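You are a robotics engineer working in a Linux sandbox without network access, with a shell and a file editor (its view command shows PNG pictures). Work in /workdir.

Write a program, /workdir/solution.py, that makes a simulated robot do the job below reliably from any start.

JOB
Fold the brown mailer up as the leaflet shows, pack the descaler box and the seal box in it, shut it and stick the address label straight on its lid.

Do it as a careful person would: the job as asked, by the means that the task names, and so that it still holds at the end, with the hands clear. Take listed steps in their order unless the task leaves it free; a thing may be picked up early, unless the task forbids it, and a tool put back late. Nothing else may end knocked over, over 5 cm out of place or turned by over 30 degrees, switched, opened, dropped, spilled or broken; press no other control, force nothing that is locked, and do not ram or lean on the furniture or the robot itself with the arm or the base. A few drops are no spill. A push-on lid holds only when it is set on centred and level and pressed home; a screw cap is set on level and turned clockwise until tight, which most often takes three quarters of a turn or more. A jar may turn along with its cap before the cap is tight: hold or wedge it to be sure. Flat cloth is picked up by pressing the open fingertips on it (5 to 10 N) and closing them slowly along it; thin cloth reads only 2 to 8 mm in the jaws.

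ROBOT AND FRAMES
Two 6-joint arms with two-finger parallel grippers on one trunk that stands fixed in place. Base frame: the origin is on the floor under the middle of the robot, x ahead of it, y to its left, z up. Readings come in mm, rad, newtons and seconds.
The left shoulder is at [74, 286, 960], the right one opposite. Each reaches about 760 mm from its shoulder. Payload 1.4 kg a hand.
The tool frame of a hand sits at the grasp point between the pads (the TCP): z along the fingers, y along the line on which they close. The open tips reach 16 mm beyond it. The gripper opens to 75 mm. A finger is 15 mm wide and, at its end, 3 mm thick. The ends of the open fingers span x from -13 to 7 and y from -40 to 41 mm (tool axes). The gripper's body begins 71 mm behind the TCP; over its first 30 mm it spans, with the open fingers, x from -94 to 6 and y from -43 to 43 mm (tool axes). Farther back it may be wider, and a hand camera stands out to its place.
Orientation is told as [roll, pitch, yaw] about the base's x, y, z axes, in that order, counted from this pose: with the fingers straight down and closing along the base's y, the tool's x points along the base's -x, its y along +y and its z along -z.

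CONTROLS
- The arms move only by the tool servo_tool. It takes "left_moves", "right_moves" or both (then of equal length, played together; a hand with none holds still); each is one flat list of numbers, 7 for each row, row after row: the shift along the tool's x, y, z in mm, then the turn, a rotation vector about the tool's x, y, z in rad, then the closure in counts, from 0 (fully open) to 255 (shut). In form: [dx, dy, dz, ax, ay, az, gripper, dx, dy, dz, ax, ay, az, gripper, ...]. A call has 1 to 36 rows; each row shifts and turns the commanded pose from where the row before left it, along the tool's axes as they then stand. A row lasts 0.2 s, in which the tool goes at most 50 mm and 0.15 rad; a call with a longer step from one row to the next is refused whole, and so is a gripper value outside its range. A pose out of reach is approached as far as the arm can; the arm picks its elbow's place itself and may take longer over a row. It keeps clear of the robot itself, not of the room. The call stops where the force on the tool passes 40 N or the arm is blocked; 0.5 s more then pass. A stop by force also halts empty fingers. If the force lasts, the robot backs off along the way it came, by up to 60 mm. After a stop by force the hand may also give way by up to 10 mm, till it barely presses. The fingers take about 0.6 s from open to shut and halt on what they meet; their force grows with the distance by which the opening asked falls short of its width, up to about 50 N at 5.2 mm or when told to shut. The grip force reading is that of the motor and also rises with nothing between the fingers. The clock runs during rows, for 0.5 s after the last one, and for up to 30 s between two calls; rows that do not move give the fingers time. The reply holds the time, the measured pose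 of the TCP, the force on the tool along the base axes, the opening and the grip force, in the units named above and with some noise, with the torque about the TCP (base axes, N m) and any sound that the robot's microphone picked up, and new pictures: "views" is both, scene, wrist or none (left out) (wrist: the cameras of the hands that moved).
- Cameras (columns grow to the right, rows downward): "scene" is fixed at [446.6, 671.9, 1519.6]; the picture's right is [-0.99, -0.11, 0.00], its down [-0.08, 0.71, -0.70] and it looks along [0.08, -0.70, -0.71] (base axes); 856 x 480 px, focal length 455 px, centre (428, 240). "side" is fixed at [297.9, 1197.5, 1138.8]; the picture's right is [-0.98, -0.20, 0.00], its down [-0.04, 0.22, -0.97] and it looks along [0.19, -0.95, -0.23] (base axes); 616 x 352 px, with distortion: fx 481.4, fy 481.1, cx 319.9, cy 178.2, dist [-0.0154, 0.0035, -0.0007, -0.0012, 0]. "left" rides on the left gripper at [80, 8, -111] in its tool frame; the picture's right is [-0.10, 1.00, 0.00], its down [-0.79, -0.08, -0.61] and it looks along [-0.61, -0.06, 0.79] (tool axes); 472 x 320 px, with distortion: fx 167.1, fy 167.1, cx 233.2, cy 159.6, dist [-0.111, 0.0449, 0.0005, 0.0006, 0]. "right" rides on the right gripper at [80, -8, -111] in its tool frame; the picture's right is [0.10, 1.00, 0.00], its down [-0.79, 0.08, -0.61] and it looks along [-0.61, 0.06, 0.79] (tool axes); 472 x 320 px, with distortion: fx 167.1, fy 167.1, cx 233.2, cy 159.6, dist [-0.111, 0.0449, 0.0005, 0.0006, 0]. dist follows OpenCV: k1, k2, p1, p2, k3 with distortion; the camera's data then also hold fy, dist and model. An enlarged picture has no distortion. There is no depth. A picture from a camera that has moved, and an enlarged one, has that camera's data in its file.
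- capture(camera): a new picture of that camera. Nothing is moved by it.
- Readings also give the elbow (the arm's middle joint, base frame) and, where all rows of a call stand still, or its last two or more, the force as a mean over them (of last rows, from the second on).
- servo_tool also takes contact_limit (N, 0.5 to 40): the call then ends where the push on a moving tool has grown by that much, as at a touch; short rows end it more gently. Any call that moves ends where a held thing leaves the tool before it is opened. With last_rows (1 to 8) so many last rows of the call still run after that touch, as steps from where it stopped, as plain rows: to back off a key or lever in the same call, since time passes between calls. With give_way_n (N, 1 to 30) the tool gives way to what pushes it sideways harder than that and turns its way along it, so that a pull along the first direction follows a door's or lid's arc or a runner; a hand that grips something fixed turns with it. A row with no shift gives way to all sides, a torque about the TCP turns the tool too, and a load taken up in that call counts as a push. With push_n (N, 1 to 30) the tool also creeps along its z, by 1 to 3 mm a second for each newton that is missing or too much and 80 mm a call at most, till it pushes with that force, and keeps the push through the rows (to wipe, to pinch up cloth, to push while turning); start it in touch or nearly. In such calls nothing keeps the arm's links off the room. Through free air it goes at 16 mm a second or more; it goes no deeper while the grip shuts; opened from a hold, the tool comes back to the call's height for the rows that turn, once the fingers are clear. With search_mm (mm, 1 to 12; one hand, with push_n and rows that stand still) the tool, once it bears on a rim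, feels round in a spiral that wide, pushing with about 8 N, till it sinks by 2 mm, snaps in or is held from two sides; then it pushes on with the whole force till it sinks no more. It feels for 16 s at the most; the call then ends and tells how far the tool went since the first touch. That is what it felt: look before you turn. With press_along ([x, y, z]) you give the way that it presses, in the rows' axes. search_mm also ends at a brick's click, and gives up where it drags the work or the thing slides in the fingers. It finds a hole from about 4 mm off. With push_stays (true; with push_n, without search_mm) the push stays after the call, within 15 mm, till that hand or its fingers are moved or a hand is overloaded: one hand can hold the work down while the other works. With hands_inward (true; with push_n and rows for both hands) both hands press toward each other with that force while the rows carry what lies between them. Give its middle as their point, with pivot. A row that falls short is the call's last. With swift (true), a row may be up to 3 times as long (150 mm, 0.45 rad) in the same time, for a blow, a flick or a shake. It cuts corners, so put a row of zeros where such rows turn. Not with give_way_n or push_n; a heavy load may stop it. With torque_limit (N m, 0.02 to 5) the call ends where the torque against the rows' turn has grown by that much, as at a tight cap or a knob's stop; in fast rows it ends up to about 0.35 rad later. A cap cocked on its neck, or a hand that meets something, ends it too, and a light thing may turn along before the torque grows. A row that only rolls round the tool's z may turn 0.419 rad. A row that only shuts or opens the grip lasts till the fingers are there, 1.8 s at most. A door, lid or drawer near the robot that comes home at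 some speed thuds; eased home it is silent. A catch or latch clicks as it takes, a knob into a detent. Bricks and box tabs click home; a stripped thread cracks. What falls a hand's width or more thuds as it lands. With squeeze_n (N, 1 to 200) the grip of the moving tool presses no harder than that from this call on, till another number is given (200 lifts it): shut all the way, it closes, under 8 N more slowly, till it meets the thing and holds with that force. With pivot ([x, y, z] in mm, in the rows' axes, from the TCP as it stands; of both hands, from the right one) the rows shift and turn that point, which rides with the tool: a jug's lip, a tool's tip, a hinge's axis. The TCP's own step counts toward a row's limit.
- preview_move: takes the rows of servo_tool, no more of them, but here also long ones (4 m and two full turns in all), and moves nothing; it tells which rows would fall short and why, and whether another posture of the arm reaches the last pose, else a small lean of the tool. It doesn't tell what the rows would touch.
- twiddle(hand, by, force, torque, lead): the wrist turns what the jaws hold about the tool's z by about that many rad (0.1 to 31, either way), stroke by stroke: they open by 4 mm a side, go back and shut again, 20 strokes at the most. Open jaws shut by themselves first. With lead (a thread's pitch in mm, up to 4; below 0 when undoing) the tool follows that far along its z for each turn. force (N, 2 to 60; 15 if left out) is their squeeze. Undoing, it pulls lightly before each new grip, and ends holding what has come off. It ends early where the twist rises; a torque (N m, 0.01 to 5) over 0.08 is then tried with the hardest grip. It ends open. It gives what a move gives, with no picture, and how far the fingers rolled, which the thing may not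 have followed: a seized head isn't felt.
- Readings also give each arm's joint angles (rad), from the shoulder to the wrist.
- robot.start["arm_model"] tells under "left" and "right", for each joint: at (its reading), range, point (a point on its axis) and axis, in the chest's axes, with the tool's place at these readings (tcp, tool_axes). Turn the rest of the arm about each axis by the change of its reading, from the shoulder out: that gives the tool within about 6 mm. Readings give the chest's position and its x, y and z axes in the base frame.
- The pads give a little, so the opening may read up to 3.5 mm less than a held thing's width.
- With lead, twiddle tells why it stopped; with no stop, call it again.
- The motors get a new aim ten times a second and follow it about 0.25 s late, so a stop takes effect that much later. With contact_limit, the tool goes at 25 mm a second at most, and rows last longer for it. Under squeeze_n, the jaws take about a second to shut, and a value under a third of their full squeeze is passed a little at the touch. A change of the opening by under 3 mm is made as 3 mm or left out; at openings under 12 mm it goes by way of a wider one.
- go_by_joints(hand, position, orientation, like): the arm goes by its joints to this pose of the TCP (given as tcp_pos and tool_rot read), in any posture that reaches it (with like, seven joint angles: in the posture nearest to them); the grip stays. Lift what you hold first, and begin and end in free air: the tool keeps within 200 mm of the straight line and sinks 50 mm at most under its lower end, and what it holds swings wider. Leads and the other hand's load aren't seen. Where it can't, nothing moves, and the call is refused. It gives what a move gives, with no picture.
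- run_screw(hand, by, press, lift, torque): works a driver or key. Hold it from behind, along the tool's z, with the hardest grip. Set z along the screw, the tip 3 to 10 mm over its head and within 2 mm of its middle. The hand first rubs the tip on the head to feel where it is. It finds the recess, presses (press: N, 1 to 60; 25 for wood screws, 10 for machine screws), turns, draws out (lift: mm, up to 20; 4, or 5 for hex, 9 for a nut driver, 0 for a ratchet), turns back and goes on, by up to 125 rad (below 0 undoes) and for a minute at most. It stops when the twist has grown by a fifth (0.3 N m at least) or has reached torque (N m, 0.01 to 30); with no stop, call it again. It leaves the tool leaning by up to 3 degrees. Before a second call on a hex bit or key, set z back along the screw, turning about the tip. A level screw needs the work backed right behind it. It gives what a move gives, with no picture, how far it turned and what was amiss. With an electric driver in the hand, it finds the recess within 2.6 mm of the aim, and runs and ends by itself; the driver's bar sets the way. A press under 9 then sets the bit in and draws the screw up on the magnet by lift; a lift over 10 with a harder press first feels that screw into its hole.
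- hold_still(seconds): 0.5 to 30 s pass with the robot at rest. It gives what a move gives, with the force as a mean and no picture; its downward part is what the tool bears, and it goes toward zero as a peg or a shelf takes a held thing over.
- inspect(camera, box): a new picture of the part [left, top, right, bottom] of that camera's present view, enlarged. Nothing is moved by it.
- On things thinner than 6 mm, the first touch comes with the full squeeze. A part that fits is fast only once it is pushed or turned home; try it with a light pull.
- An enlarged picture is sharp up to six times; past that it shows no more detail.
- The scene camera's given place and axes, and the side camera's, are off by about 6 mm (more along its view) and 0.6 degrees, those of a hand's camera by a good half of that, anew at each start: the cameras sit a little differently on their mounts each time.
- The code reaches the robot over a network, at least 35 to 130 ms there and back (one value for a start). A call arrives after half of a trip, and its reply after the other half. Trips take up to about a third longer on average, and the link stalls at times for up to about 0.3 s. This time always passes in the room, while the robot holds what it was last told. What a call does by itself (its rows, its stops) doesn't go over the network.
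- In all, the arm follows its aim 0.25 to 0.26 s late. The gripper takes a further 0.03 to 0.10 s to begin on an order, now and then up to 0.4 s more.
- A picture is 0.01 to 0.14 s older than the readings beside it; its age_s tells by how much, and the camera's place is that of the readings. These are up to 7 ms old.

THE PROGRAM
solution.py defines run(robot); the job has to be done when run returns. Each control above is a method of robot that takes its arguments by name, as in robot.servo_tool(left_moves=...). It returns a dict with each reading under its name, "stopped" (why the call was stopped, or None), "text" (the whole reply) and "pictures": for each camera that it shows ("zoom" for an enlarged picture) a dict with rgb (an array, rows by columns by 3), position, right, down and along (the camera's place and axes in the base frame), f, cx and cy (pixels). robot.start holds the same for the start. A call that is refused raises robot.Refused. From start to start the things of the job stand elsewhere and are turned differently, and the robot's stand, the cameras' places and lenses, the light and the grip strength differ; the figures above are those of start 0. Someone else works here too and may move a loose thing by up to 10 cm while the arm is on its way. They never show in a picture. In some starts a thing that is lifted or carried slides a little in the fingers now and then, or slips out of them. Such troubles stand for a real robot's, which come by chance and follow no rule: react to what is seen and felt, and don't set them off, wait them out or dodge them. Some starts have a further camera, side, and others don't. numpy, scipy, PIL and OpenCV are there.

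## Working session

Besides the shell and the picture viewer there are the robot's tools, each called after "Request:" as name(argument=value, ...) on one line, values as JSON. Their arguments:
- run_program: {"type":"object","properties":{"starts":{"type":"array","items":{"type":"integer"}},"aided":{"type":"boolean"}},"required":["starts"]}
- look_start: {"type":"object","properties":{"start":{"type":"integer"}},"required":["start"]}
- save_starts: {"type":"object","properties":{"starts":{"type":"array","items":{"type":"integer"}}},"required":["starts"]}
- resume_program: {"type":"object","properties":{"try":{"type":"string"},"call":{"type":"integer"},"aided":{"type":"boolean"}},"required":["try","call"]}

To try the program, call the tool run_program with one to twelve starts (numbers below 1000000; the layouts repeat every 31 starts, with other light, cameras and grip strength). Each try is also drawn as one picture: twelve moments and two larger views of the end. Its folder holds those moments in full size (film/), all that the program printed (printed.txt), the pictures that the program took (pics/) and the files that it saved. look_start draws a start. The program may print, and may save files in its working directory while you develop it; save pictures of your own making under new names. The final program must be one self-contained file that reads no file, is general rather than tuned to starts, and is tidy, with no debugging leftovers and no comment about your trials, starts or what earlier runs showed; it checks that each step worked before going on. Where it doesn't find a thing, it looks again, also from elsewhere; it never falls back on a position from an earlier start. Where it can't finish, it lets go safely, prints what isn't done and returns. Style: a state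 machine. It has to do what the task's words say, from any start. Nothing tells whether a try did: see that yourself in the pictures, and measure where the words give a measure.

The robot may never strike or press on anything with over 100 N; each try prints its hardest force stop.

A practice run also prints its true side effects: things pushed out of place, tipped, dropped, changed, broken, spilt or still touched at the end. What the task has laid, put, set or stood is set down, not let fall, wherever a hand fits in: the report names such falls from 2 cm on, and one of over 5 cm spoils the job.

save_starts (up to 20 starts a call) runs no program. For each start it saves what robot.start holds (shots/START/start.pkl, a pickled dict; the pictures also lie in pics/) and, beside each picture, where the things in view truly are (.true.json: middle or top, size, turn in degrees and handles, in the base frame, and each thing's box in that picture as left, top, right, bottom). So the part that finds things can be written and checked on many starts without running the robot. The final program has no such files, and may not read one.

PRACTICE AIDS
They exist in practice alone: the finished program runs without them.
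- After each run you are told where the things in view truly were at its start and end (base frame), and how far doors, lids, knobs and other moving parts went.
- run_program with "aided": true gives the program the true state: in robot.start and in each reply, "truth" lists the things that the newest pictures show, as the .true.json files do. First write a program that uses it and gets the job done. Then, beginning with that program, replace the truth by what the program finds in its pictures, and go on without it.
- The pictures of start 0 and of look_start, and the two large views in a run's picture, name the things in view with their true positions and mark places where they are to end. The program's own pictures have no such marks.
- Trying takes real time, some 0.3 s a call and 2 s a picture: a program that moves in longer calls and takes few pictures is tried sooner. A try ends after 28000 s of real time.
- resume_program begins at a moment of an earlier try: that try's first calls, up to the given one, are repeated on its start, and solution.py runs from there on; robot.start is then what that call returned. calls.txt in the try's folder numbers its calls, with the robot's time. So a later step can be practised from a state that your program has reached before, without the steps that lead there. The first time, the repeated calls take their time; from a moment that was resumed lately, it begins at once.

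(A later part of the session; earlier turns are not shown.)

```bash
cd /workdir && cat -n src/packing.py
```

```text
     1	from folding import *
     2	
     3	# ---------------------------------------------------------------- the cartons and the label
     4	# The label's own axes: y from the end that juts out of its feeder to the other end.
     5	
     6	DESCALER = Block("descaler box", (90, 50, 20), Camera.blue)
     7	SEALS = Block("seal box", (75, 46, 18), Camera.yellow)
     8	LABEL = Block("address label", (60, 90, 0), Camera.white)
     9	BOARD_TOP, FEEDER_TOP = TABLE + 12, TABLE + 87
    10	TABLE_IS_SURE = 340.0  # nearer to the robot than this, the table may end
    11	FEEDER_OUTLINE = ((56, -19), (56, 93), (-56, 93), (-56, -19))
    12	SEARCH_SPOTS = ((480, -220), (580, -330), (600, -130), (350, -330), (350, -130), (430, 40))
    13	PACKING_PLACES = {DESCALER.name: -31, SEALS.name: 33}
    14	PACKING_LEAN, PACKING_SQUEEZE, NUDGE, LEAST_ROOM = 38, 12, 28.0, -7.0
    15	LEAST_PLAY, MOST_PLAY = 9.0, 20.0  # how much wider than a carton the fingers open
    16	TIP_CORNER = vec(7, 0, 16)
    17	SHUT_FINGERS = np.array([(x, y * (3 + back / 4), 16 - back) for back in range(0, 30, 2)
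    18	                         for x in np.linspace(7, -7 - 0.8 * back, 4) for y in (-1, 1)])
    19	
    20	
    21	def finger_room(goal, blocks):
    22	    """How far the backs of the fingers stay from the blocks that stand higher than their tips."""
    23	    points = goal.position + (SHUT_FINGERS + np.sign(SHUT_FINGERS) * Y * goal.gap / 2) @ goal.axes.T
    24	    spheres = np.c_[points, np.zeros(len(points))]
    25	    return min((block.gaps(spheres).min() for block in blocks if block.place.origin[2] > points[:, 2].min() + 5), default=np.inf)
    26	
    27	
    28	class Packing(Folding):
    29	    def __init__(self, robot):
    30	        super().__init__(robot)
    31	        self.seen, self.taken_at, self.packed, self.in_hand, self.label_plan = {}, {}, set(), None, None
    32	
    33	    def over_floor(self, point):
    34	        return (abs(self.mailer.place.local(point)[:2]) < (HALF_WIDTH, HALF_DEPTH)).all()
    35	
    36	    def top_of(self, thing, point):
    37	        """How high the label lies, or the top of a carton that stands at a point: in the mailer, on the board or on the table."""
    38	        if thing.name == LABEL.name:
    39	            return FEEDER_TOP
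    40	        on_board = self.fixtures[1].gaps(np.array([[*point[:2], TABLE, 0]]))[0] < 5
    41	        return thing.size[2] + (TABLE + CARD if self.over_floor(point) else BOARD_TOP if on_board else TABLE)
    42	
    43	    def lay_over(self, guess, view):
    44	        """Fits a thing to a view, along the line of sight to a first guess; gives it and the share of its outline found."""
    45	        eye, point = view.camera.position, guess.place.origin
    46	        x, y, height = eye + (point - eye) * (self.top_of(guess, point) - eye[2]) / (point[2] - eye[2])
    47	        return fit_thing([view], guess.at(Frame(x, y, guess.place.yaw, height)), {}, 10)
    48	
    49	    def measure(self, thing, stand):
    50	        """Measures a thing near where it is thought to be, if need be from a second side; gives it and the camera, or None.
    51	        A carton may have been tipped onto its long side."""
    52	        camera = None
    53	        for _ in range(2):
    54	            view = self.lookout("right", thing.place.origin, 250, camera and camera.position)
    55	            camera, (x, y, height) = view.camera, thing.place.origin
    56	            score, guess = thing.search(view, vec(x, y) + vec(-1, 1)[:, None] * 110, height, stand)
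    57	            found, share = self.lay_over(guess, view)
    58	            if share < 0.7 and not stand:
    59	                tipped, more = self.lay_over(guess.on_edge(), view)
    60	                self.note(f"   on edge {more:.2f} against {share:.2f}", tipped)
    61	                if more > share + 0.15:
    62	                    found, share = tipped, more
    63	            self.note(f"   close {score:.2f} {share:.2f}", found, view)
    64	            if score > 0.55 and score + share > 1.2:
    65	                return found, camera
    66	
    67	    def find(self, thing, stand=None):
    68	        """Looks for a carton or the label where it was last seen, and then from one place after another."""
    69	        found = thing.name in self.seen and self.measure(thing.at(self.seen[thing.name].place), stand)
    70	        for spot in SEARCH_SPOTS:
    71	            if found:
    72	                break
    73	            height = FEEDER_TOP if stand else BOARD_TOP + thing.size[2]
    74	            view = self.lookout("right", vec(*spot, height), 370)
    75	            score, guess = thing.search(view, spot + vec(-1, 1)[:, None] * (280, 230), height, stand)
    76	            self.note(f"{thing.name} from {spot}: {score:.2f} {guess.place.origin.round()} {guess.place.yaw:.0f}")
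    77	            found = score > 0.45 and self.measure(guess, stand)
    78	        if not found:
    79	            raise Trouble(f"the {thing.name} was not found")
    80	        self.seen[thing.name] = found[0]
    81	        return found
    82	
    83	    def find_label(self):
    84	        """Finds the label, tells its ends apart by the barcode, and notes where the feeder and the board under it stand."""
    85	        label, camera = self.find(LABEL, FEEDER_OUTLINE)
    86	        barcode = np.mgrid[-18:19:2, -33:-18:2, :1].reshape(3, -1).T
    87	        place = min((label.place, label.place.moved(0, 0, 180)),
    88	                    key=lambda place: sample(camera.image.min(2), camera.project(place(barcode))).mean())
    89	        self.seen[LABEL.name] = label.at(place)
    90	        self.fixtures = [Block("feeder", (120, 118, 75), place=place.within(0, 38)),
    91	                         Block("board", (160, 340, 12), place=place.within(0, -68, BOARD_TOP - FEEDER_TOP))]
    92	
    93	    def as_block(self):
    94	        return Block("mailer", (200, 126, WALL + CARD), place=self.mailer.place.within(0, 0, WALL + CARD))
    95	
    96	    def grasping(self, carton, way, gap, rise=0.0):
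    97	        """The goal with the fingers astride a carton; the way tells toward which end they lean and how far,
    98	        how far they roll, and how far short of its middle they take it."""
    99	        end, lean, roll, short = way
   100	        place = carton.place.within(0, 0, -carton.size[2], end)
   101	        return Goal(place(2 - short, 0, 2 + rise), place.axes @ about(X, roll) @ leaning(lean, 0, -X), gap, TIP_CORNER)
   102	
   103	    def play_beside(self, carton, way, blocks):
   104	        """How much wider than a carton the fingers can open and still pass what stands beside it."""
   105	        return 2 * (finger_room(self.grasping(carton, way, carton.size[1]), blocks) - 3)
   106	
   107	    def best_grasp(self, carton, blocks):
   108	        """The room that the best way of taking a carton leaves, and that way."""
   109	        def merit(way):
   110	            room = min(self.room("right", [self.grasping(carton, way, carton.size[1] + MOST_PLAY, rise)], blocks, slack=slack)
   111	                       for rise, slack in ((0, 4), (25, 7), (55, 12), (110, 17)))
   112	            room = min(room, self.play_beside(carton, way, blocks) - LEAST_PLAY, 12)
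   113	            return room - abs(way[1] - PACKING_LEAN) / 4 - abs(way[2]) / 5 - way[3] / 5, way
   114	
   115	        return max(merit((end, lean, roll, short)) for end in (0, 180) for roll in (0, -6, 6, -11, 11)
   116	                   for lean, short in ((32, 0), (38, 0), (44, 0), (27, 18), (32, 15), (38, 12)))
   117	
   118	    def nudging(self, carton, spot, way, blocks):
   119	        """The goals by which the shut fingertips push a carton a little by a spot of its side, or None where they have no room."""
   120	        spot, way, best = carton.place(spot + (5 - carton.size[2]) * Z), carton.place.axes @ way, (0, None)
   121	        for lean in (0, 15, 30, 42, 52):
   122	            for axes in (about(Z, bearing) @ leaning(lean, 0, vec(*polar(facing), 0))
   123	                         for bearing in range(0, 360 if lean else 90, 20) for facing in (0, 90, 180, 270)):
   124	                fingers = SHUT_FINGERS @ axes.T
   125	                lowest = fingers[:, 2].min()
   126	                lead = (fingers[fingers[:, 2] < lowest + carton.size[2] - 5] @ way).max()
   127	                start = Goal(spot - (lead + 9) * way - lowest * Z, axes, at=np.zeros(3))
   128	                end = start.shifted((9 + NUDGE) * way)
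   129	                if min(finger_room(goal, blocks) for goal in (start, start.toward(end, 0.5), end)) < 3:
   130	                    continue
   131	                path = [start.shifted(60 * unit(Z - axes[:, 2])), start.shifted(26 * Z), start, end, end.shifted(26 * Z - 8 * way)]
   132	                best = max(best, (min(10, self.room("right", path[::-1], blocks)), path), key=lambda pair: pair[0])
   133	                if best[0] == 10:
   134	                    return path
   135	        return best[1]
   136	
   137	    def nudges(self, carton, blocks):
   138	        """The pushes that leave a carton clear of other things, away from the table's edge and on the same level:
   139	        where it then lies, the spot that is pushed, and which way."""
   140	        for way, aside in ((way, aside) for way in (X, -X, Y, -Y) for aside in (0, -0.65, 0.65)):
   141	            spot = (aside * np.cross(Z, way) - way) * carton.size / 2
   142	            lever = np.cross(Z, spot)
   143	            spin = NUDGE * (lever @ way) / (carton.size[:2] @ carton.size[:2] / 4 + lever @ lever)
   144	            there = carton.at(carton.place.within(*(NUDGE * way - spin * lever), np.degrees(spin)))
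   145	            rims = np.c_[np.vstack(there.lines(6)[4:8]) + 4 * Z, np.zeros(24)]
   146	            if (min(block.gaps(rims).min() for block in blocks) > 2
   147	                    and there.place.origin[0] > min(TABLE_IS_SURE, carton.place.origin[0] - 10)
   148	                    and all(self.top_of(carton, there.place(22 * axis)) == there.place.origin[2] for axis in (X, -X, Y, -Y))):
   149	                yield there, spot, way
   150	
   151	    def plan_nudge(self, carton, blocks, room):
   152	        """The first of the fewest pushes that bring a carton to where it can be taken with room to spare, or at least with more."""
   153	        places, best = [(carton, None)], (max(room + 3, LEAST_ROOM), None)
   154	        for _ in range(5):
   155	            choices = sorted(((self.best_grasp(there, blocks)[0], here, first, there, spot, way)
   156	                              for here, first in places for there, spot, way in self.nudges(here, blocks)), key=lambda choice: -choice[0])
   157	            places = []
   158	            for room, here, first, there, spot, way in choices:
   159	                new = all(np.linalg.norm(there.place(40 * X) - other.place(40 * X)) > 8 for other, _ in places)
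   160	                path = len(places) < 6 and new and self.nudging(here, spot, way, blocks)
   161	                if path:
   162	                    places.append((there, first or path))
   163	                    best = max(best, (room, first or path), key=lambda pair: pair[0])
   164	                if best[0] > 2:
   165	                    return best[1]
   166	        return best[1]
   167	
   168	    def nudge(self, path):
   169	        hands, (above, over, start, end, clear) = self.hands, path
   170	        self.swing("right", above)
   171	        hands.move(right=over)
   172	        hands.settle("right", within=2)
   173	        hands.move(speed=60, right=start)
   174	        hands.settle("right", within=2, tries=2)
   175	        hands.move(speed=40, right=end.but(force=unit(end.point - start.point)))
   176	        hands.settle("right", within=3, tries=2)
   177	        self.show("nudged", "right")
   178	        hands.move(speed=80, right=[clear, clear.shifted(above.point - over.point)])
   179	
   180	    def pick(self, carton, way, play):
   181	        """Takes a carton and lifts it, unless a last look shows that it has been moved."""
   182	        hands, gap = self.hands, carton.size[1] + play
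   183	        self.swing("right", self.grasping(carton, way, gap, 110))
   184	        hands.move(right=self.grasping(carton, way, gap, 45))
   185	        hands.settle("right", within=2)
   186	        view = self.eyes.hand_view("right")
   187	        seen, share = fit_thing([view], carton, {}, 4)
   188	        self.note(f"   before {share:.2f}", seen, view)
   189	        if share < 0.4 or np.linalg.norm(seen.place.origin - carton.place.origin) > 12:
   190	            return hands.move(right=self.grasping(carton, way, gap, 110))
   191	        goal = self.grasping(seen, way, gap)
   192	        hands.move(speed=100, right=goal.shifted(22 * Z))
   193	        hands.settle("right", within=1.5)
   194	        hands.move(speed=60, right=goal)
   195	        hands.settle("right", within=1.5, tries=2)
   196	        self.show("astride", "right")
   197	        if hands["right"].point(TIP_CORNER)[2] - goal.point[2] > 7:
   198	            hands.move(speed=100, right=goal.shifted(45 * Z))
   199	            raise Trouble(f"the fingers did not get down beside the {carton.name}")
   200	        self.close_on("right", goal, carton.size[1] - 6, PACKING_SQUEEZE)
   201	        self.show("closed", "right")
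   202	        grip = Goal(*hands["right"].pose(), 0, np.zeros(3))
   203	        ends = seen.place(np.outer((-1, 0, 1), X) * (seen.size[0] / 2 - 18) - 4 * Z)
   204	        hands["right"].load = np.c_[(ends - grip.position) @ grip.axes, np.full(3, 24)]
   205	        self.taken_at["right"], self.in_hand = goal, (carton, way)
   206	        hands.move(speed=100, right=goal.shifted(110 * Z, gap=0))
   207	
   208	    def put(self):
   209	        """Lowers the carton that is in hand into the mailer, brings it up against the back wall and sets it down."""
   210	        hands, (carton, (_, lean, _, short)) = self.hands, self.in_hand
   211	
   212	        def setting_down():
   213	            spot = PACKING_PLACES[carton.name], HALF_DEPTH + 2 - carton.size[0] / 2
   214	            there = carton.at(self.mailer.place.within(*spot, CARD + carton.size[2], 90))
   215	            return there, self.grasping(there, (0, lean, 0, short), 0), self.mailer.place.axes[:, 1]
   216	
   217	        there, goal, back = setting_down()
   218	        self.swing("right", goal.shifted(110 * Z - 75 * back))
   219	        self.look({"lid": 5})
   220	        there, goal, back = setting_down()
   221	        hands.move(speed=100, right=[goal.shifted(85 * Z - 40 * back), goal.shifted(74 * Z - 19 * back)])
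   222	        hands.settle("right", within=1.5)
   223	        self.show("over", "right")
   224	        hands.move(speed=60, right=goal.shifted(28 * Z - 15 * back))
   225	        hands.settle("right", within=1.5, tries=2)
   226	        hands.move(speed=40, right=[goal.shifted(14 * Z - 12 * back), goal.shifted(12 * Z + 2 * back)])
   227	        hands.settle("right", within=2, tries=2)
   228	        self.show("back", "right")
   229	        hands.move(speed=40, dwell=1, right=goal.but(force=-3 * Z))
   230	        self.show("down", "right")
   231	        if hands["right"].point(TIP_CORNER)[2] - goal.point[2] > 10:
   232	            raise Trouble(f"the {carton.name} did not come down on the mailer's floor")
   233	        hands["right"].unload()
   234	        self.seen[carton.name], goal = there, goal.but(gap=carton.size[1] + 7)
   235	        hands.move(dwell=2, right=goal)
   236	        hands.move(speed=100, right=[goal.shifted(30 * Z - 5 * back), goal.shifted(75 * Z - 40 * back), goal.shifted(110 * Z - 85 * back)])
   237	
   238	    def tidy(self, carton):
   239	        """Notes a carton in the mailer as packed if it leaves room for the flap and the wings, and else takes it up again."""
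   240	        corners = self.mailer.place.local(carton.place(np.c_[carton.outline, np.zeros(4)]))
   241	        askew = wrap(carton.place.yaw - self.mailer.place.yaw - 90)
   242	        self.note(f"in box u {abs(corners[:, 0]).max():.0f} v {corners[:, 1].min():.0f} askew {askew:.0f}")
   243	        if corners[:, 1].min() > 9 - HALF_DEPTH and abs(corners[:, 0]).max() < WING_HINGE - 6:
   244	            self.packed.add(carton.name)
   245	        elif abs(wrap(askew, 180)) < 25:
   246	            self.pick(carton, (180 * (abs(askew) > 90), 32, 0, -4), LEAST_PLAY)
   247	        else:
   248	            raise Trouble(f"the {carton.name} lies askew in the mailer")
   249	        return True
   250	
   251	    def fetch(self, carton):
   252	        """Checks a carton that is seen in the mailer; any other it takes, or pushes to where it can be taken.
   253	        Tells whether any of that could be done."""
   254	        carton, _ = self.find(carton)
   255	        if self.over_floor(carton.place.origin):
   256	            self.look({"lid": 5})
   257	            return self.tidy(carton)
   258	        others = [self.find(other)[0] for other in (DESCALER, SEALS) if other.name not in (carton.name, *self.packed)]
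   259	        blocks = [*self.fixtures, self.as_block(), self.seen[LABEL.name], *others]
   260	        room, way = self.best_grasp(carton, blocks)
   261	        self.note(f"grasp {room:.0f} {way}")
   262	        path = room < 0 and self.plan_nudge(carton, blocks, room)
   263	        if path:
   264	            self.nudge(path)
   265	        elif room > LEAST_ROOM:
   266	            self.pick(carton, way, np.clip(self.play_beside(carton, way, blocks), LEAST_PLAY, MOST_PLAY))
   267	        return bool(path) or room > LEAST_ROOM
   268	
   269	    def put_back(self):
   270	        """What a hand still carries is set down where it was taken."""
   271	        for side, goal in self.taken_at.items():
   272	            if self.hands[side].loaded:
   273	                self.swing(side, goal.shifted(110 * Z, gap=0))
   274	                self.hands.move(speed=60, dwell=1, **{side: goal.but(gap=0)})
   275	                self.hands[side].unload()
   276	                self.let_go(side, goal.gap)
   277	                self.park(side)
   278	
   279	    def holding_label(self, place, way, gap=0.0, along=-28.0, rise=0.0):
   280	        """The goal with the label's free end between the pads. The way tells how far that end is bent up and twisted,
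   281	        how far askew the fingers point, and where their flat side faces."""
   282	        bend, twist, askew, flat = way
   283	        forward, aside = polar(askew)
   284	        axes = rotation(np.radians([-bend, np.sign(askew) * twist, 0])) @ tool_axes(vec(aside, forward, 0), flat * vec(-forward, aside, 0))
   285	        return Goal(place(-8 * aside, along, rise), place.axes @ axes, gap, TIP + 7 * np.sign(flat * askew) * X)
   286	
   287	    def peeling(self, place, way):
   288	        """The goals by which the open fingers come to the label, and those by which they then peel it off."""
   289	        grip = self.holding_label(place, way, 30 + way[1] / 2)
   290	        back = -30 * grip.axes[:, 2]
   291	        return ([grip.shifted(1.3 * back + 80 * Z), grip.shifted(1.3 * back), grip],
   292	                [self.holding_label(place, way, 0, along, rise) for along, rise in ((-26, 12), (-20, 28), (-8, 50), (2, 80), (2, 110))])
   293	
   294	    def laying(self, place, way):
   295	        """The goals by which the label's far end is laid on the lid, and those by which the fingers then leave it."""
   296	        rise = 0.45 * way[0] + 0.2 * way[1]
   297	        goals = [self.holding_label(place, way, 0, along, rise + more)
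   298	                 for along, more in ((-8, 80), (-8, 55), (-8, 36), (-15, 12), (-19, 0))]
   299	        opened = goals[-1].shifted(4 * Z, gap=12 + way[1] / 4)
   300	        away = -45 * opened.axes[:, 2]
   301	        return goals, [opened, opened.shifted(away), opened.shifted(away + 50 * Z)]
   302	
   303	    def label_spot(self, turn):
   304	        return self.mailer.place.within(12, 1, WALL + CARD / 2, turn)
   305	
   306	    def plan_label(self, label):
   307	        """Which hand takes the label in which way, and in which way and turn it lays it."""
   308	        def taking(side, way):
   309	            room = self.room(side, sum(self.peeling(label.place, way), []), self.fixtures)
   310	            return min(12, room) - abs(way[0] - 20) / 8 - way[1] / 6, way
   311	
   312	        def laying(side, way, turn):
   313	            room = self.room(side, sum(self.laying(self.label_spot(turn), way), []), [self.as_block(), *self.fixtures])
   314	            return min(12, room) - abs(way[0] - 30) / 8 - way[1] / 6, way, turn
   315	
   316	        plans = []
   317	        for side, askew, flat in product(SIGN, range(-90, 91, 10), (-1, 1)):
   318	            if flat * askew < -30:
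   319	                continue
   320	            twists = (0, 12, 24, 36) if abs(askew) > 30 else (0,)
   321	            taken = max(taking(side, (bend, twist, askew, flat)) for bend, twist in product((5, 20, 35, 50), twists))
   322	            if taken[0] > -20:
   323	                laid = max(laying(side, (bend, twist, askew, flat), turn) for bend, twist, turn in product((22, 30, 40, 50), twists, (0, 180)))
   324	                plans.append((min(taken[0], laid[0]) + (taken[0] + laid[0]) / 10 - abs(askew) / 60, side, taken[1], *laid[1:]))
   325	        if not plans or max(plans)[0] < -12:
   326	            raise Trouble("no hand can both take the label and lay it on the lid")
   327	        self.note(f"plan {max(plans)}")
   328	        return max(plans)[1:]
   329	
   330	    def label_is_on_feeder(self):
   331	        """Whether the scene camera still shows white in the label's place on the dark feeder."""
   332	        place = self.seen[LABEL.name].place
   333	        view = self.eyes.scene_view(place.origin, 90)
   334	        pixels = view.camera.project(place(np.mgrid[-20:21:4, -5:36:4, :1].reshape(3, -1).T))
   335	        pixels = pixels[view.camera.shows(pixels) & (sample(view.hidden, pixels) == 0)]
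   336	        white = np.percentile(self.eyes.scene.image.min(2), 99.5)
   337	        self.note(f"feeder {len(pixels)} {sample(view.camera.image.min(2), pixels).sum() / max(1, len(pixels)):.0f} of {white:.0f}")
   338	        return len(pixels) > 20 and sample(view.camera.image.min(2), pixels).mean() > 0.65 * white
   339	
   340	    def peel(self):
   341	        """Pinches the label's free end, lifts it off its feeder and brings it over the lid."""
   342	        hands, label = self.hands, self.seen[LABEL.name]
   343	        side, way, *laid = self.plan_label(label)
   344	        self.label_plan = side, *laid
   345	        coming, leaving = self.peeling(label.place, way)
   346	        self.swing(side, coming[0])
   347	        hands.move(speed=100, **{side: coming[1]})
   348	        hands.settle(side, within=1.5)
   349	        hands.move(speed=50, **{side: coming[2]})
   350	        hands.settle(side, within=1.2)
   351	        self.show("astride", side)
   352	        self.snap(centre=label.place.origin, half=70)
   353	        self.close_on(side, coming[2], -np.inf, 30)
   354	        self.snap(centre=label.place.origin, half=70)
   355	        hands.move(speed=50, **{side: leaving})
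   356	        self.snap(centre=label.place.origin + 100 * Z, half=70)
   357	        straight = self.holding_label(label.place, (0, 0, *way[2:]))
   358	        hands[side].load = np.c_[(label.place(np.outer((-15, 5, 20), Y)) - straight.position) @ straight.axes, np.full(3, 32)]
   359	        self.taken_at[side] = coming[2]
   360	        self.swing(side, self.laying(self.label_spot(laid[1]), laid[0])[0][0])
   361	
   362	    def hanging_askew(self, side, spot, way):
   363	        """By how many degrees the label that hangs over a spot would come to lie askew, as the other hand's camera sees it."""
   364	        flat, hovering = self.holding_label(spot, (0, 0, *way[2:])), self.laying(spot, way)[0][1]
   365	        place, turn = spot.moved(0, 0, 0), hovering.axes @ flat.axes.T
   366	        place.origin, place.axes = hovering.position + turn @ (spot.origin - flat.position), turn @ spot.axes
   367	        view = self.lookout(OTHER[side], place.origin, 210, facing=place.axes[:, 2] + Z)
   368	        label, share = fit_thing([view], Sheet(LABEL.name, LABEL.size, place=place), {"rise": 8, "bend": 20, "twist": 16}, 10)
   369	        turn = spot.axes.T @ label.place.axes
   370	        askew = np.degrees(np.arctan2(turn[1, 0] - turn[0, 1], turn[0, 0] + turn[1, 1]))
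   371	        self.note(f"   hangs {share:.2f} askew {askew:.1f}", label, view)
   372	        return askew if share > 0.6 else 0.0
   373	
   374	    def straighten(self, side, spot, way):
   375	        """Holds the label over a spot and turns it till it hangs straight; gives the goals by which it is then laid."""
   376	        aimed = spot
   377	        for _ in range(3):
   378	            self.hands.move(speed=80, **{side: self.laying(aimed, way)[0][1]})
   379	            self.hands.settle(side, within=1.5)
   380	            askew = self.hanging_askew(side, spot, way)
   381	            self.park(OTHER[side])
   382	            if abs(askew) < 2:
   383	                break
   384	            places = [aimed.within(0, -19, 0, -share * askew).within(0, 19) for share in (1, 0.6, 0.3)]
   385	            aimed = next((place for place in places if all(map(self.hands[side].reaches, sum(self.laying(place, way), [])))), aimed)
   386	        return self.laying(aimed, way)
   387	
   388	    def stick(self):
   389	        """The label's far end is laid on the lid and pinned by the other hand; the fingers then slide off its glue."""
   390	        side, way, turn = self.label_plan
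   391	        self.look({"lid": 3})
   392	        hands, other, spot = self.hands, OTHER[side], self.label_spot(turn)
   393	        self.swing(side, self.laying(spot, way)[0][0])
   394	        coming, leaving = self.straighten(side, spot, way)
   395	        self.snap(centre=spot.origin, half=80)
   396	        hands.track(side, coming[2:], speed=30)
   397	        self.show("laid", side)
   398	        self.snap(centre=spot.origin, half=80)
   399	        hands[side].unload()
   400	        things = np.vstack([hands[side].spheres(hands[side].joints_for(goal), goal.gap) for goal in leaving[:2]])
   401	
   402	        def merit(lean, axes):
   403	            goal = touching(spot(0, 33, 0), axes, -Z)
   404	            return min(25, self.room(other, [goal, goal.shifted(90 * unit(Z - axes[:, 2]))], self.fixtures, things)) - lean / 10, axes
   405	
   406	        _, axes = max((merit(lean, about(Z, bearing) @ leaning(lean, 0, vec(*polar(facing), 0)))
   407	                       for lean, bearing, facing in product((0, 15, 30, 45), range(0, 360, 30), (0, 90, 180, 270))), key=lambda pair: pair[0])
   408	        self.pin(other, spot(0, 33, 0), axes, force=6)
   409	        self.show("pinned", side, other)
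   410	        self.snap(centre=spot.origin, half=80)
   411	        hands.move(dwell=3, **{side: leaving[0]})
   412	        hands.move(speed=30, **{side: leaving[1]})
   413	        self.snap(centre=spot.origin, half=80)
   414	        self.lift_off(other)
   415	        self.park(other)
   416	        hands.move(**{side: leaving[2]})
   417	        self.park(side)
   418	
   419	    def label_on_lid(self):
   420	        """Where the label lies on the lid, or None."""
   421	        spot, camera = self.label_spot(self.label_plan[2]), None
   422	        for _ in range(2):
   423	            view = self.lookout("left", spot.origin, 230, camera and camera.position)
   424	            score, label = LABEL.search(view, spot.origin[:2] + vec(-1, 1)[:, None] * 60, spot.origin[2])
   425	            (label, share), camera = fit_thing([view], label, {}, 6), view.camera
   426	            self.note(f"   on lid {score:.2f} {share:.2f} askew {wrap(label.place.yaw - spot.yaw, 180):.1f}", label, view)
   427	            if score > 0.5 and share > 0.4:
   428	                return Frame(*label.place.origin[:2], spot.yaw + wrap(label.place.yaw - spot.yaw, 180), spot.origin[2])
   429	
   430	    def dab(self, place):
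   431	        """Presses the label on with both fingertips, from its pinned end to the other and from its middle outward."""
   432	        hands, axes = self.hands, place.axes @ leaning(0, 0, Y * np.sign(-place.axes[0, 1]))
   433	        self.swing("left", Goal(place(0, 38, 70), axes, 8))
   434	        for gap in (8, 30, 50):
   435	            dabs = [Goal(place(0, along, 0), axes, gap) for along in np.linspace(38, -38, 7)]
   436	            hands.move(left=dabs[0].shifted(14 * Z))
   437	            hands.settle("left", within=1.5)
   438	            for goal in dabs:
   439	                pressed, clear = goal.but(force=-8 * Z), goal.shifted(12 * Z)
   440	                hands.move(speed=60, left=[clear, goal.shifted(3 * Z), pressed, pressed, pressed, goal, clear, clear])
   441	            self.show(f"dabbed {gap}", "left")
   442	        self.lift_off("left", 70 * Z)
```

```bash
cd /workdir && cat src/skills.py | sed -n 1,260p
```

```text
from seeing import *

# ---------------------------------------------------------------- what both hands know how to do

CREASE_MOMENT = 0.9  # N mm for each mm of a crease's length
LEAFLET_FOOT = vec(660, -10)  # the leaflet's easel takes up the table beyond this corner
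U, V = X, Y
OTHER = {"left": "right", "right": "left"}
DETOURS = sorted((vec(aside, -lift, fold, lift - fold, 0, 0) for aside in (0, 0.3, 0.6) for lift in (0, 0.15, 0.3, 0.5, 0.75)
                  for fold in (0, 0.35, -0.3)), key=np.linalg.norm)


def leaning(along_u, along_v, flat_side):
    """Axes of a hand whose fingers point down and by so many degrees along u and v."""
    return tool_axes(vec(np.tan(np.radians(along_u)), np.tan(np.radians(along_v)), -1), flat_side)


def touching(point, axes, direction, gap=0.0, force=0.0, finger=None):
    """The goal in which the foremost part of the fingertips, or of the one on that side, meets a point and pushes."""
    sides = (-1, 1) if finger is None else (np.sign(axes[:, 1] @ finger),)
    corners = np.array([(x, s * (gap / 2 + y), TIP[2]) for x in (-7, 7) for s in sides for y in (0, 3)])
    lead = corners @ axes.T @ direction
    weights = np.exp(lead - lead.max())
    return Goal(point, axes, gap, weights @ corners / weights.sum(), force * direction)


class Skills:
    def __init__(self, robot):
        self.hands = Hands(robot)
        self.eyes = Eyes(self.hands)
        self.mailer, self.held, self.at_work, self.fixtures, self.calibrated = None, None, (), [], False
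        self.parking = {side: min((vec(-SIGN[side] * heading, 0.0, 1.65, 1.35, np.pi / 2, 0) for heading in (0.8, 1.2, 1.6, 2.0)),
                                  key=lambda joints: self.eyes.share_hidden(arm_spheres(side, joints, OPEN))) for side in SIGN}

    def clearance(self, side, joints, gap, things):
        """The least distance of an arm from the robot, the table, the things on the board and the spheres given."""
        spheres = self.hands[side].spheres(joints, gap)
        beside_board = np.hypot(np.maximum(spheres[:, 1] - 30, 0), np.maximum(spheres[:, 2] - TABLE - 90, 0))
        return min(gap_to_trunk(spheres), gap_between(spheres, things),
                   (np.minimum(spheres[:, 2] - TABLE, beside_board) - spheres[:, 3]).min())

    def in_the_way(self, side):
        return np.vstack([self.hands[OTHER[side]].spheres()] + ([self.mailer.spheres()] if self.mailer else []))

    def room(self, side, goals, blocks=(), things=None, slack=0.0):
        """The least room of an arm in any of the goals: to the robot, table, blocks and spheres,
        and, with some slack if given, to its own limits, at 100 mm a radian."""
        arm, least = self.hands[side], np.inf
        for goal in goals:
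            joints = arm.joints_for(goal)
            miss = np.linalg.norm(arm.goal_at(joints).position - goal.position)
            least = min(least, 100 * min(joint_room(joints) - 0.06, np.sin(joints[4]) - 0.15) - miss + slack)
            if least < -12:
                break
            spheres = arm.spheres(joints, goal.gap)
            thick = spheres[spheres[:, 3] > 11]
            before_leaflet = np.maximum(LEAFLET_FOOT[0] + (thick[:, 2] - TABLE) / 2 - thick[:, 0], LEAFLET_FOOT[1] - thick[:, 1])
            least = min(least, gap_to_trunk(spheres) - 10, (np.minimum(thick[:, 2] - TABLE, before_leaflet) - thick[:, 3]).min(),
                        np.inf if things is None else gap_between(spheres, things) - 10,
                        *(block.gaps(thick).min() for block in blocks))
        return least

    def lookout(self, side, target, distance, unlike=None, facing=Z):
        """Takes a hand to where its camera sees a point past the other arm, best from above or from where it faces,
        if told so from another side than before, and gives that view; where it cannot get, the scene camera has to do."""
        ray, things, choices = about(Y, -12) @ Z, self.in_the_way(side), []
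        other = self.hands[OTHER[side]]
        other = arm_spheres(other.side, other.joints, other.gap)
        for slant, bearing in [(0, 0)] + [(slant, bearing) for slant in (15, 30, 45) for bearing in range(0, 360, 45)]:
            tilt = about(vec(*polar(bearing), 0), slant)
            sight = np.linspace((*target, 40), (*target + distance * tilt[:, 2], 0), 12)
            novelty = 0 if unlike is None else min(30, angle_between(tilt[:, 2], unlike - target))
            worth = novelty / 2 - angle_between(tilt[:, 2], facing) / 3 + min(0, gap_between(sight, other)) / 2
            for heading in range(0, 360, 30):
                axes = tilt @ tool_axes(-Z, vec(*polar(heading), 0)) @ about(Y, 12)
                goal = Goal(target - distance * axes @ ray, axes, OPEN, CAMERA_PLACE[side])
                room = self.room(side, [goal])
                if room > 5:
                    room = min(room, self.clearance(side, self.hands[side].joints_for(goal), OPEN, things) - 15)
                choices.append((min(room, 25) + worth - 100 * (room < 5), goal))
        merit, goal = max(choices, key=lambda choice: choice[0])
        if merit < -50:
            self.park(side)
            return self.eyes.scene_view(target, distance)
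        self.swing(side, goal.held_at(TIP))
        self.hands.wait()
        return self.eyes.hand_view(side)

    def route(self, side, start, end, gap):
        """The joint angles on the least detour that keeps an arm clear between two postures, after the room that it has to spare."""
        travel = np.linalg.norm(np.diff([arm_points(side, q)[0] for q in np.linspace(start, end, 7)], axis=0), axis=1).sum()
        fineness = 1 + int(travel / 300)
        things, share, best = self.in_the_way(side), np.linspace(0, 1, 12 * fineness + 1), (-np.inf, None)
        first, last = (self.clearance(side, joints, gap, things) for joints in (start, end))
        wanted = np.minimum(20, np.minimum(first + 60 * share, last + 60 * (1 - share)) - 3)
        for detour in DETOURS:
            path = start + np.outer(share, end - start) + np.outer(np.sin(np.pi * share), detour * [-SIGN[side], 1, 1, 1, 1, 1])
            path[1:-1] = np.clip(path[1:-1], JOINT_LOW + 0.08, JOINT_HIGH - 0.08)
            spare, step = np.inf, fineness * (2 if abs(end - start).max() < 0.9 else 1)
            for joints, room in zip(path, wanted):
                if spare > best[0]:
                    spare = min(spare, self.clearance(side, joints, gap, things) - room)
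            best = max(best, (spare, list(path[step::step])), key=lambda pair: pair[0])
            if spare >= 0:
                break
        return best

    def swing(self, side, goal):
        """Takes a hand through free air by its joints; where no way is clear, by way of its place of rest or of one above either end."""
        arm, gap = self.hands[side], max(self.hands[side].gap, goal.gap)
        if arm.adrift:
            self.hands.anchor(side)
        start, end = arm.joints_for(arm.goal), arm.joints_for(goal)
        spare, path = self.route(side, start, end, gap)
        above = [there.shifted(rise * Z) for there in (arm.goal, goal) for rise in (90, 180)]
        for between in [self.parking[side]] + [arm.joints_for(there) for there in above if self.room(side, [there]) > 0]:
            if spare < -3:
                legs = self.route(side, start, between, gap), self.route(side, between, end, gap)
                if min(legs[0][0], legs[1][0]) > spare + 3:
                    spare, path = min(legs[0][0], legs[1][0]), legs[0][1] + legs[1][1]
        self.note(f"swing {side} spare {spare:.0f} {len(path)}" * int(spare < 0))
        arm.trim = np.zeros(6)
        self.hands.move(speed=240, turn=42, **{side: [arm.goal_at(joints, gap=goal.gap) for joints in path[:-1]] + [goal]})

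    def park(self, *sides):
        for side in sides:
            if not self.parked(side):
                self.swing(side, self.hands[side].goal_at(self.parking[side], gap=0 if self.hands[side].loaded else OPEN))

    def parked(self, side):
        return abs(self.hands[side].joints - self.parking[side]).max() < 0.2

    def look(self, doubts=(), drift=8.0, least=0.2):
        """Measures where the mailer lies, and the creases in doubt, with every camera that may see it."""
        views = [self.eyes.scene_view(self.mailer.place(0, 30, 0), 300)]
        views += [self.eyes.hand_view(side) for side in SIGN if not self.parked(side)]
        for fixture in self.fixtures:  # the board is as brown as the mailer
            views[0].hidden |= silhouette(fixture, views[0].camera, 1.0)
        mailer, share = fit_thing(views, self.mailer, dict(doubts), drift)
        self.note_look(views, mailer, share, doubts)
        if share < least:
            raise Trouble("the mailer does not look as it should")
        self.mailer = mailer
        if self.held:
            self.note_hold(*self.held[:2])

    def look_closer(self, side, target, doubts):
        self.lookout(side, target, 260)
        self.look(doubts)

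    def lies_at(self, spot, within):
        return np.linalg.norm(self.mailer.place.origin - spot.origin) < within

    def note_hold(self, side, spot):
        """Notes where a spot of the floor, and the mailer's heading, lie in the hand that holds it."""
        position, axes = self.hands[side].pose()
        self.held = side, spot, (self.mailer.place(spot) - position) @ axes, self.mailer.place.axes[:, 0] @ axes

    def follow(self):
        """Takes the mailer's place from the hand that holds it."""
        side, spot, point, heading = self.held
        position, axes = self.hands[side].pose()
        yaw = self.mailer.place.yaw + wrap(np.degrees(np.arctan2(*(axes @ heading)[1::-1])) - self.mailer.place.yaw)
        self.mailer.place = Frame(*(position + axes @ point - about(Z, yaw) @ spot)[:2], yaw)

    def pin(self, side, point, axes, force=14.0, way=None):
        """Presses the fingertips down on a point; they come from above and behind, or the way given."""
        hands, goal = self.hands, touching(point, axes, -Z, force=force)
        free = goal.but(force=(0, 0, 0))
        self.swing(side, free.shifted(90 * unit(Z - axes[:, 2]) if way is None else way))
        hands.move(speed=100, **{side: free.shifted(6 * Z)})
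        hands.settle(side, within=2)
        hands.move(speed=25, **{side: goal.but(force=-1.5 * Z)})
        hands.bear_down(side, goal)

    def drag(self, side, target):
        """Draws the mailer along with the hand that pins it."""
        arm, place = self.hands[side], self.mailer.place
        pinned = arm.goal.shifted(target - place.origin)
        self.hands.move(speed=80, **{side: [arm.goal.but(force=-6 * Z), pinned.but(force=2.6 * unit(target - place.origin) - 6 * Z)]})
        self.hands.settle(side, pressed=[Z], within=2)
        self.hands.move(**{side: pinned})
        self.mailer.place = Frame(*target[:2], place.yaw)

    def lift_off(self, side, way=None):
        """Takes the strain off an arm, sideways first, and draws the hand back."""
        arm = self.hands[side]
        free = Goal(*arm.pose(), arm.goal.gap, np.zeros(3)).held_at(arm.goal.at)
        way = 90 * unit(Z - free.axes[:, 2]) if way is None else way
        arm.trim = np.zeros(6)
        self.hands.move(speed=100, **{side: [free.but(force=Z * min(0, arm.goal.force[2]))] * 2 + [free, free.shifted(way)]})

    def let_go(self, side, gap=36, way=None):
        """Takes the strain off an arm, opens its fingers and draws it back: the way given, or else up and away."""
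        arm = self.hands[side]
        free = Goal(*arm.pose(), arm.goal.gap, np.zeros(3))
        other = self.hands[OTHER[side]].spheres()
        least = min(20, gap_between(arm.spheres(), other))

        def clear(way):
            return all(arm.reaches(goal) and gap_between(arm.spheres(arm.joints_for(goal)), other) > least - 3
                       for goal in (free.shifted(way / 3), free.shifted(way)))

        if way is None:
            ways = [78 * unit(Z - free.axes[:, 2]), -70 * free.axes[:, 2], 70 * Z, 60 * unit(SHOULDER[side] + 300 * Z - free.point)]
            way = next(filter(clear, ways), 0 * Z)
        arm.trim, arm.holding = np.zeros(6), arm.loaded
        self.hands.move(speed=80, **{side: free})
        self.hands.move(dwell=2, **{side: free.but(gap=gap)})
        self.hands.move(**{side: free.shifted(way, gap=gap)})

    def release(self):
        """The hand that holds the mailer lets it go."""
        held, self.held = self.held, None
        if held:
            self.let_go(held[0])

    def clear_hands(self):
        """Both hands let go of the mailer and go to rest; what one carries, it keeps."""
        for side, arm in self.hands.arms.items():
            if not self.parked(side) and not (self.held and self.held[0] == side):
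                self.let_go(side, 0 if arm.loaded else min(OPEN, arm.gap + 24))
        self.release()
        self.park("left", "right")

    def scoop(self, side, panel, edge, axes, degrees, push, gap=OPEN, follow=1.0, curl=0.0):
        """Lifts a panel off the table: the pad of one open finger presses against its edge and rises with it."""
        hands, place = self.hands, self.mailer.place
        _, hinge, outward, _ = PANELS[panel]
        hinge = place(*(vec(*edge) - outward[:2] * ((vec(*edge) - hinge) @ outward[:2])), CARD / 2)
        outward = place.axes @ outward
        lowest = touching(hinge, axes, -Z, gap).at
        at = vec(lowest[0], np.sign(axes[:, 1] @ outward) * gap / 2, TIP[2])
        goal = Goal(place(*edge, max(0, (axes @ (at - lowest))[2])), axes, gap, at)
        beside = goal.shifted(7 * outward)
        self.swing(side, beside.shifted(60 * unit(Z - axes[:, 2])))
        hands.move(speed=100, **{side: beside.shifted(8 * Z)})
        hands.settle(side, within=1.5)
        hands.move(speed=40, **{side: [beside.but(force=-3 * Z), goal.but(force=-3 * Z - push * outward)]})
        self.show("on edge", side)
        lift, crease = CREASE_MOMENT * crease_length(panel) / np.linalg.norm(goal.point - hinge), np.cross(outward, Z)
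        path = []
        for angle in np.linspace(0, degrees, 7)[1:]:
            turn = about(crease, angle)
            point = hinge + turn @ (goal.point - hinge) * (1 - curl * (angle / degrees) ** 2)
            force = turn @ ((1 + lift * min(1, angle / 15)) * Z - push * outward)
            path.append(goal.but(point=point, axes=about(crease, follow * angle) @ axes, force=force))
        hands.move(speed=200, turn=42, **{side: path})
        self.show("scooped", side)
        slipped, eased = np.linalg.norm(hands[side].miss()[:3]) > 20, hands[side].goal.but(force=(0, 0, 0))
        hands.move(speed=60, **{side: [eased, eased.shifted(turn @ (25 * outward + 10 * Z))]})
        if slipped:
            raise Trouble(f"the {side} finger slipped off the edge")

    def pushing(self, panel, spot, axes, angle, gap=0.0, off=0.0, finger=None):
        """The goal in which the fingertips hold a panel at an angle by a spot on its underside, or stand off from it."""
        _, hinge, outward, _ = PANELS[panel]
        turn, shift = Mailer(self.mailer.place, {**self.mailer.angles, panel: angle}).poses()[panel]
        force = 0.0 if off else CREASE_MOMENT * crease_length(panel) / ((vec(*spot) - hinge) @ outward[:2])
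        return touching(turn @ vec(*spot, -off) + shift, axes, turn[:, 2], gap, force, finger)
```

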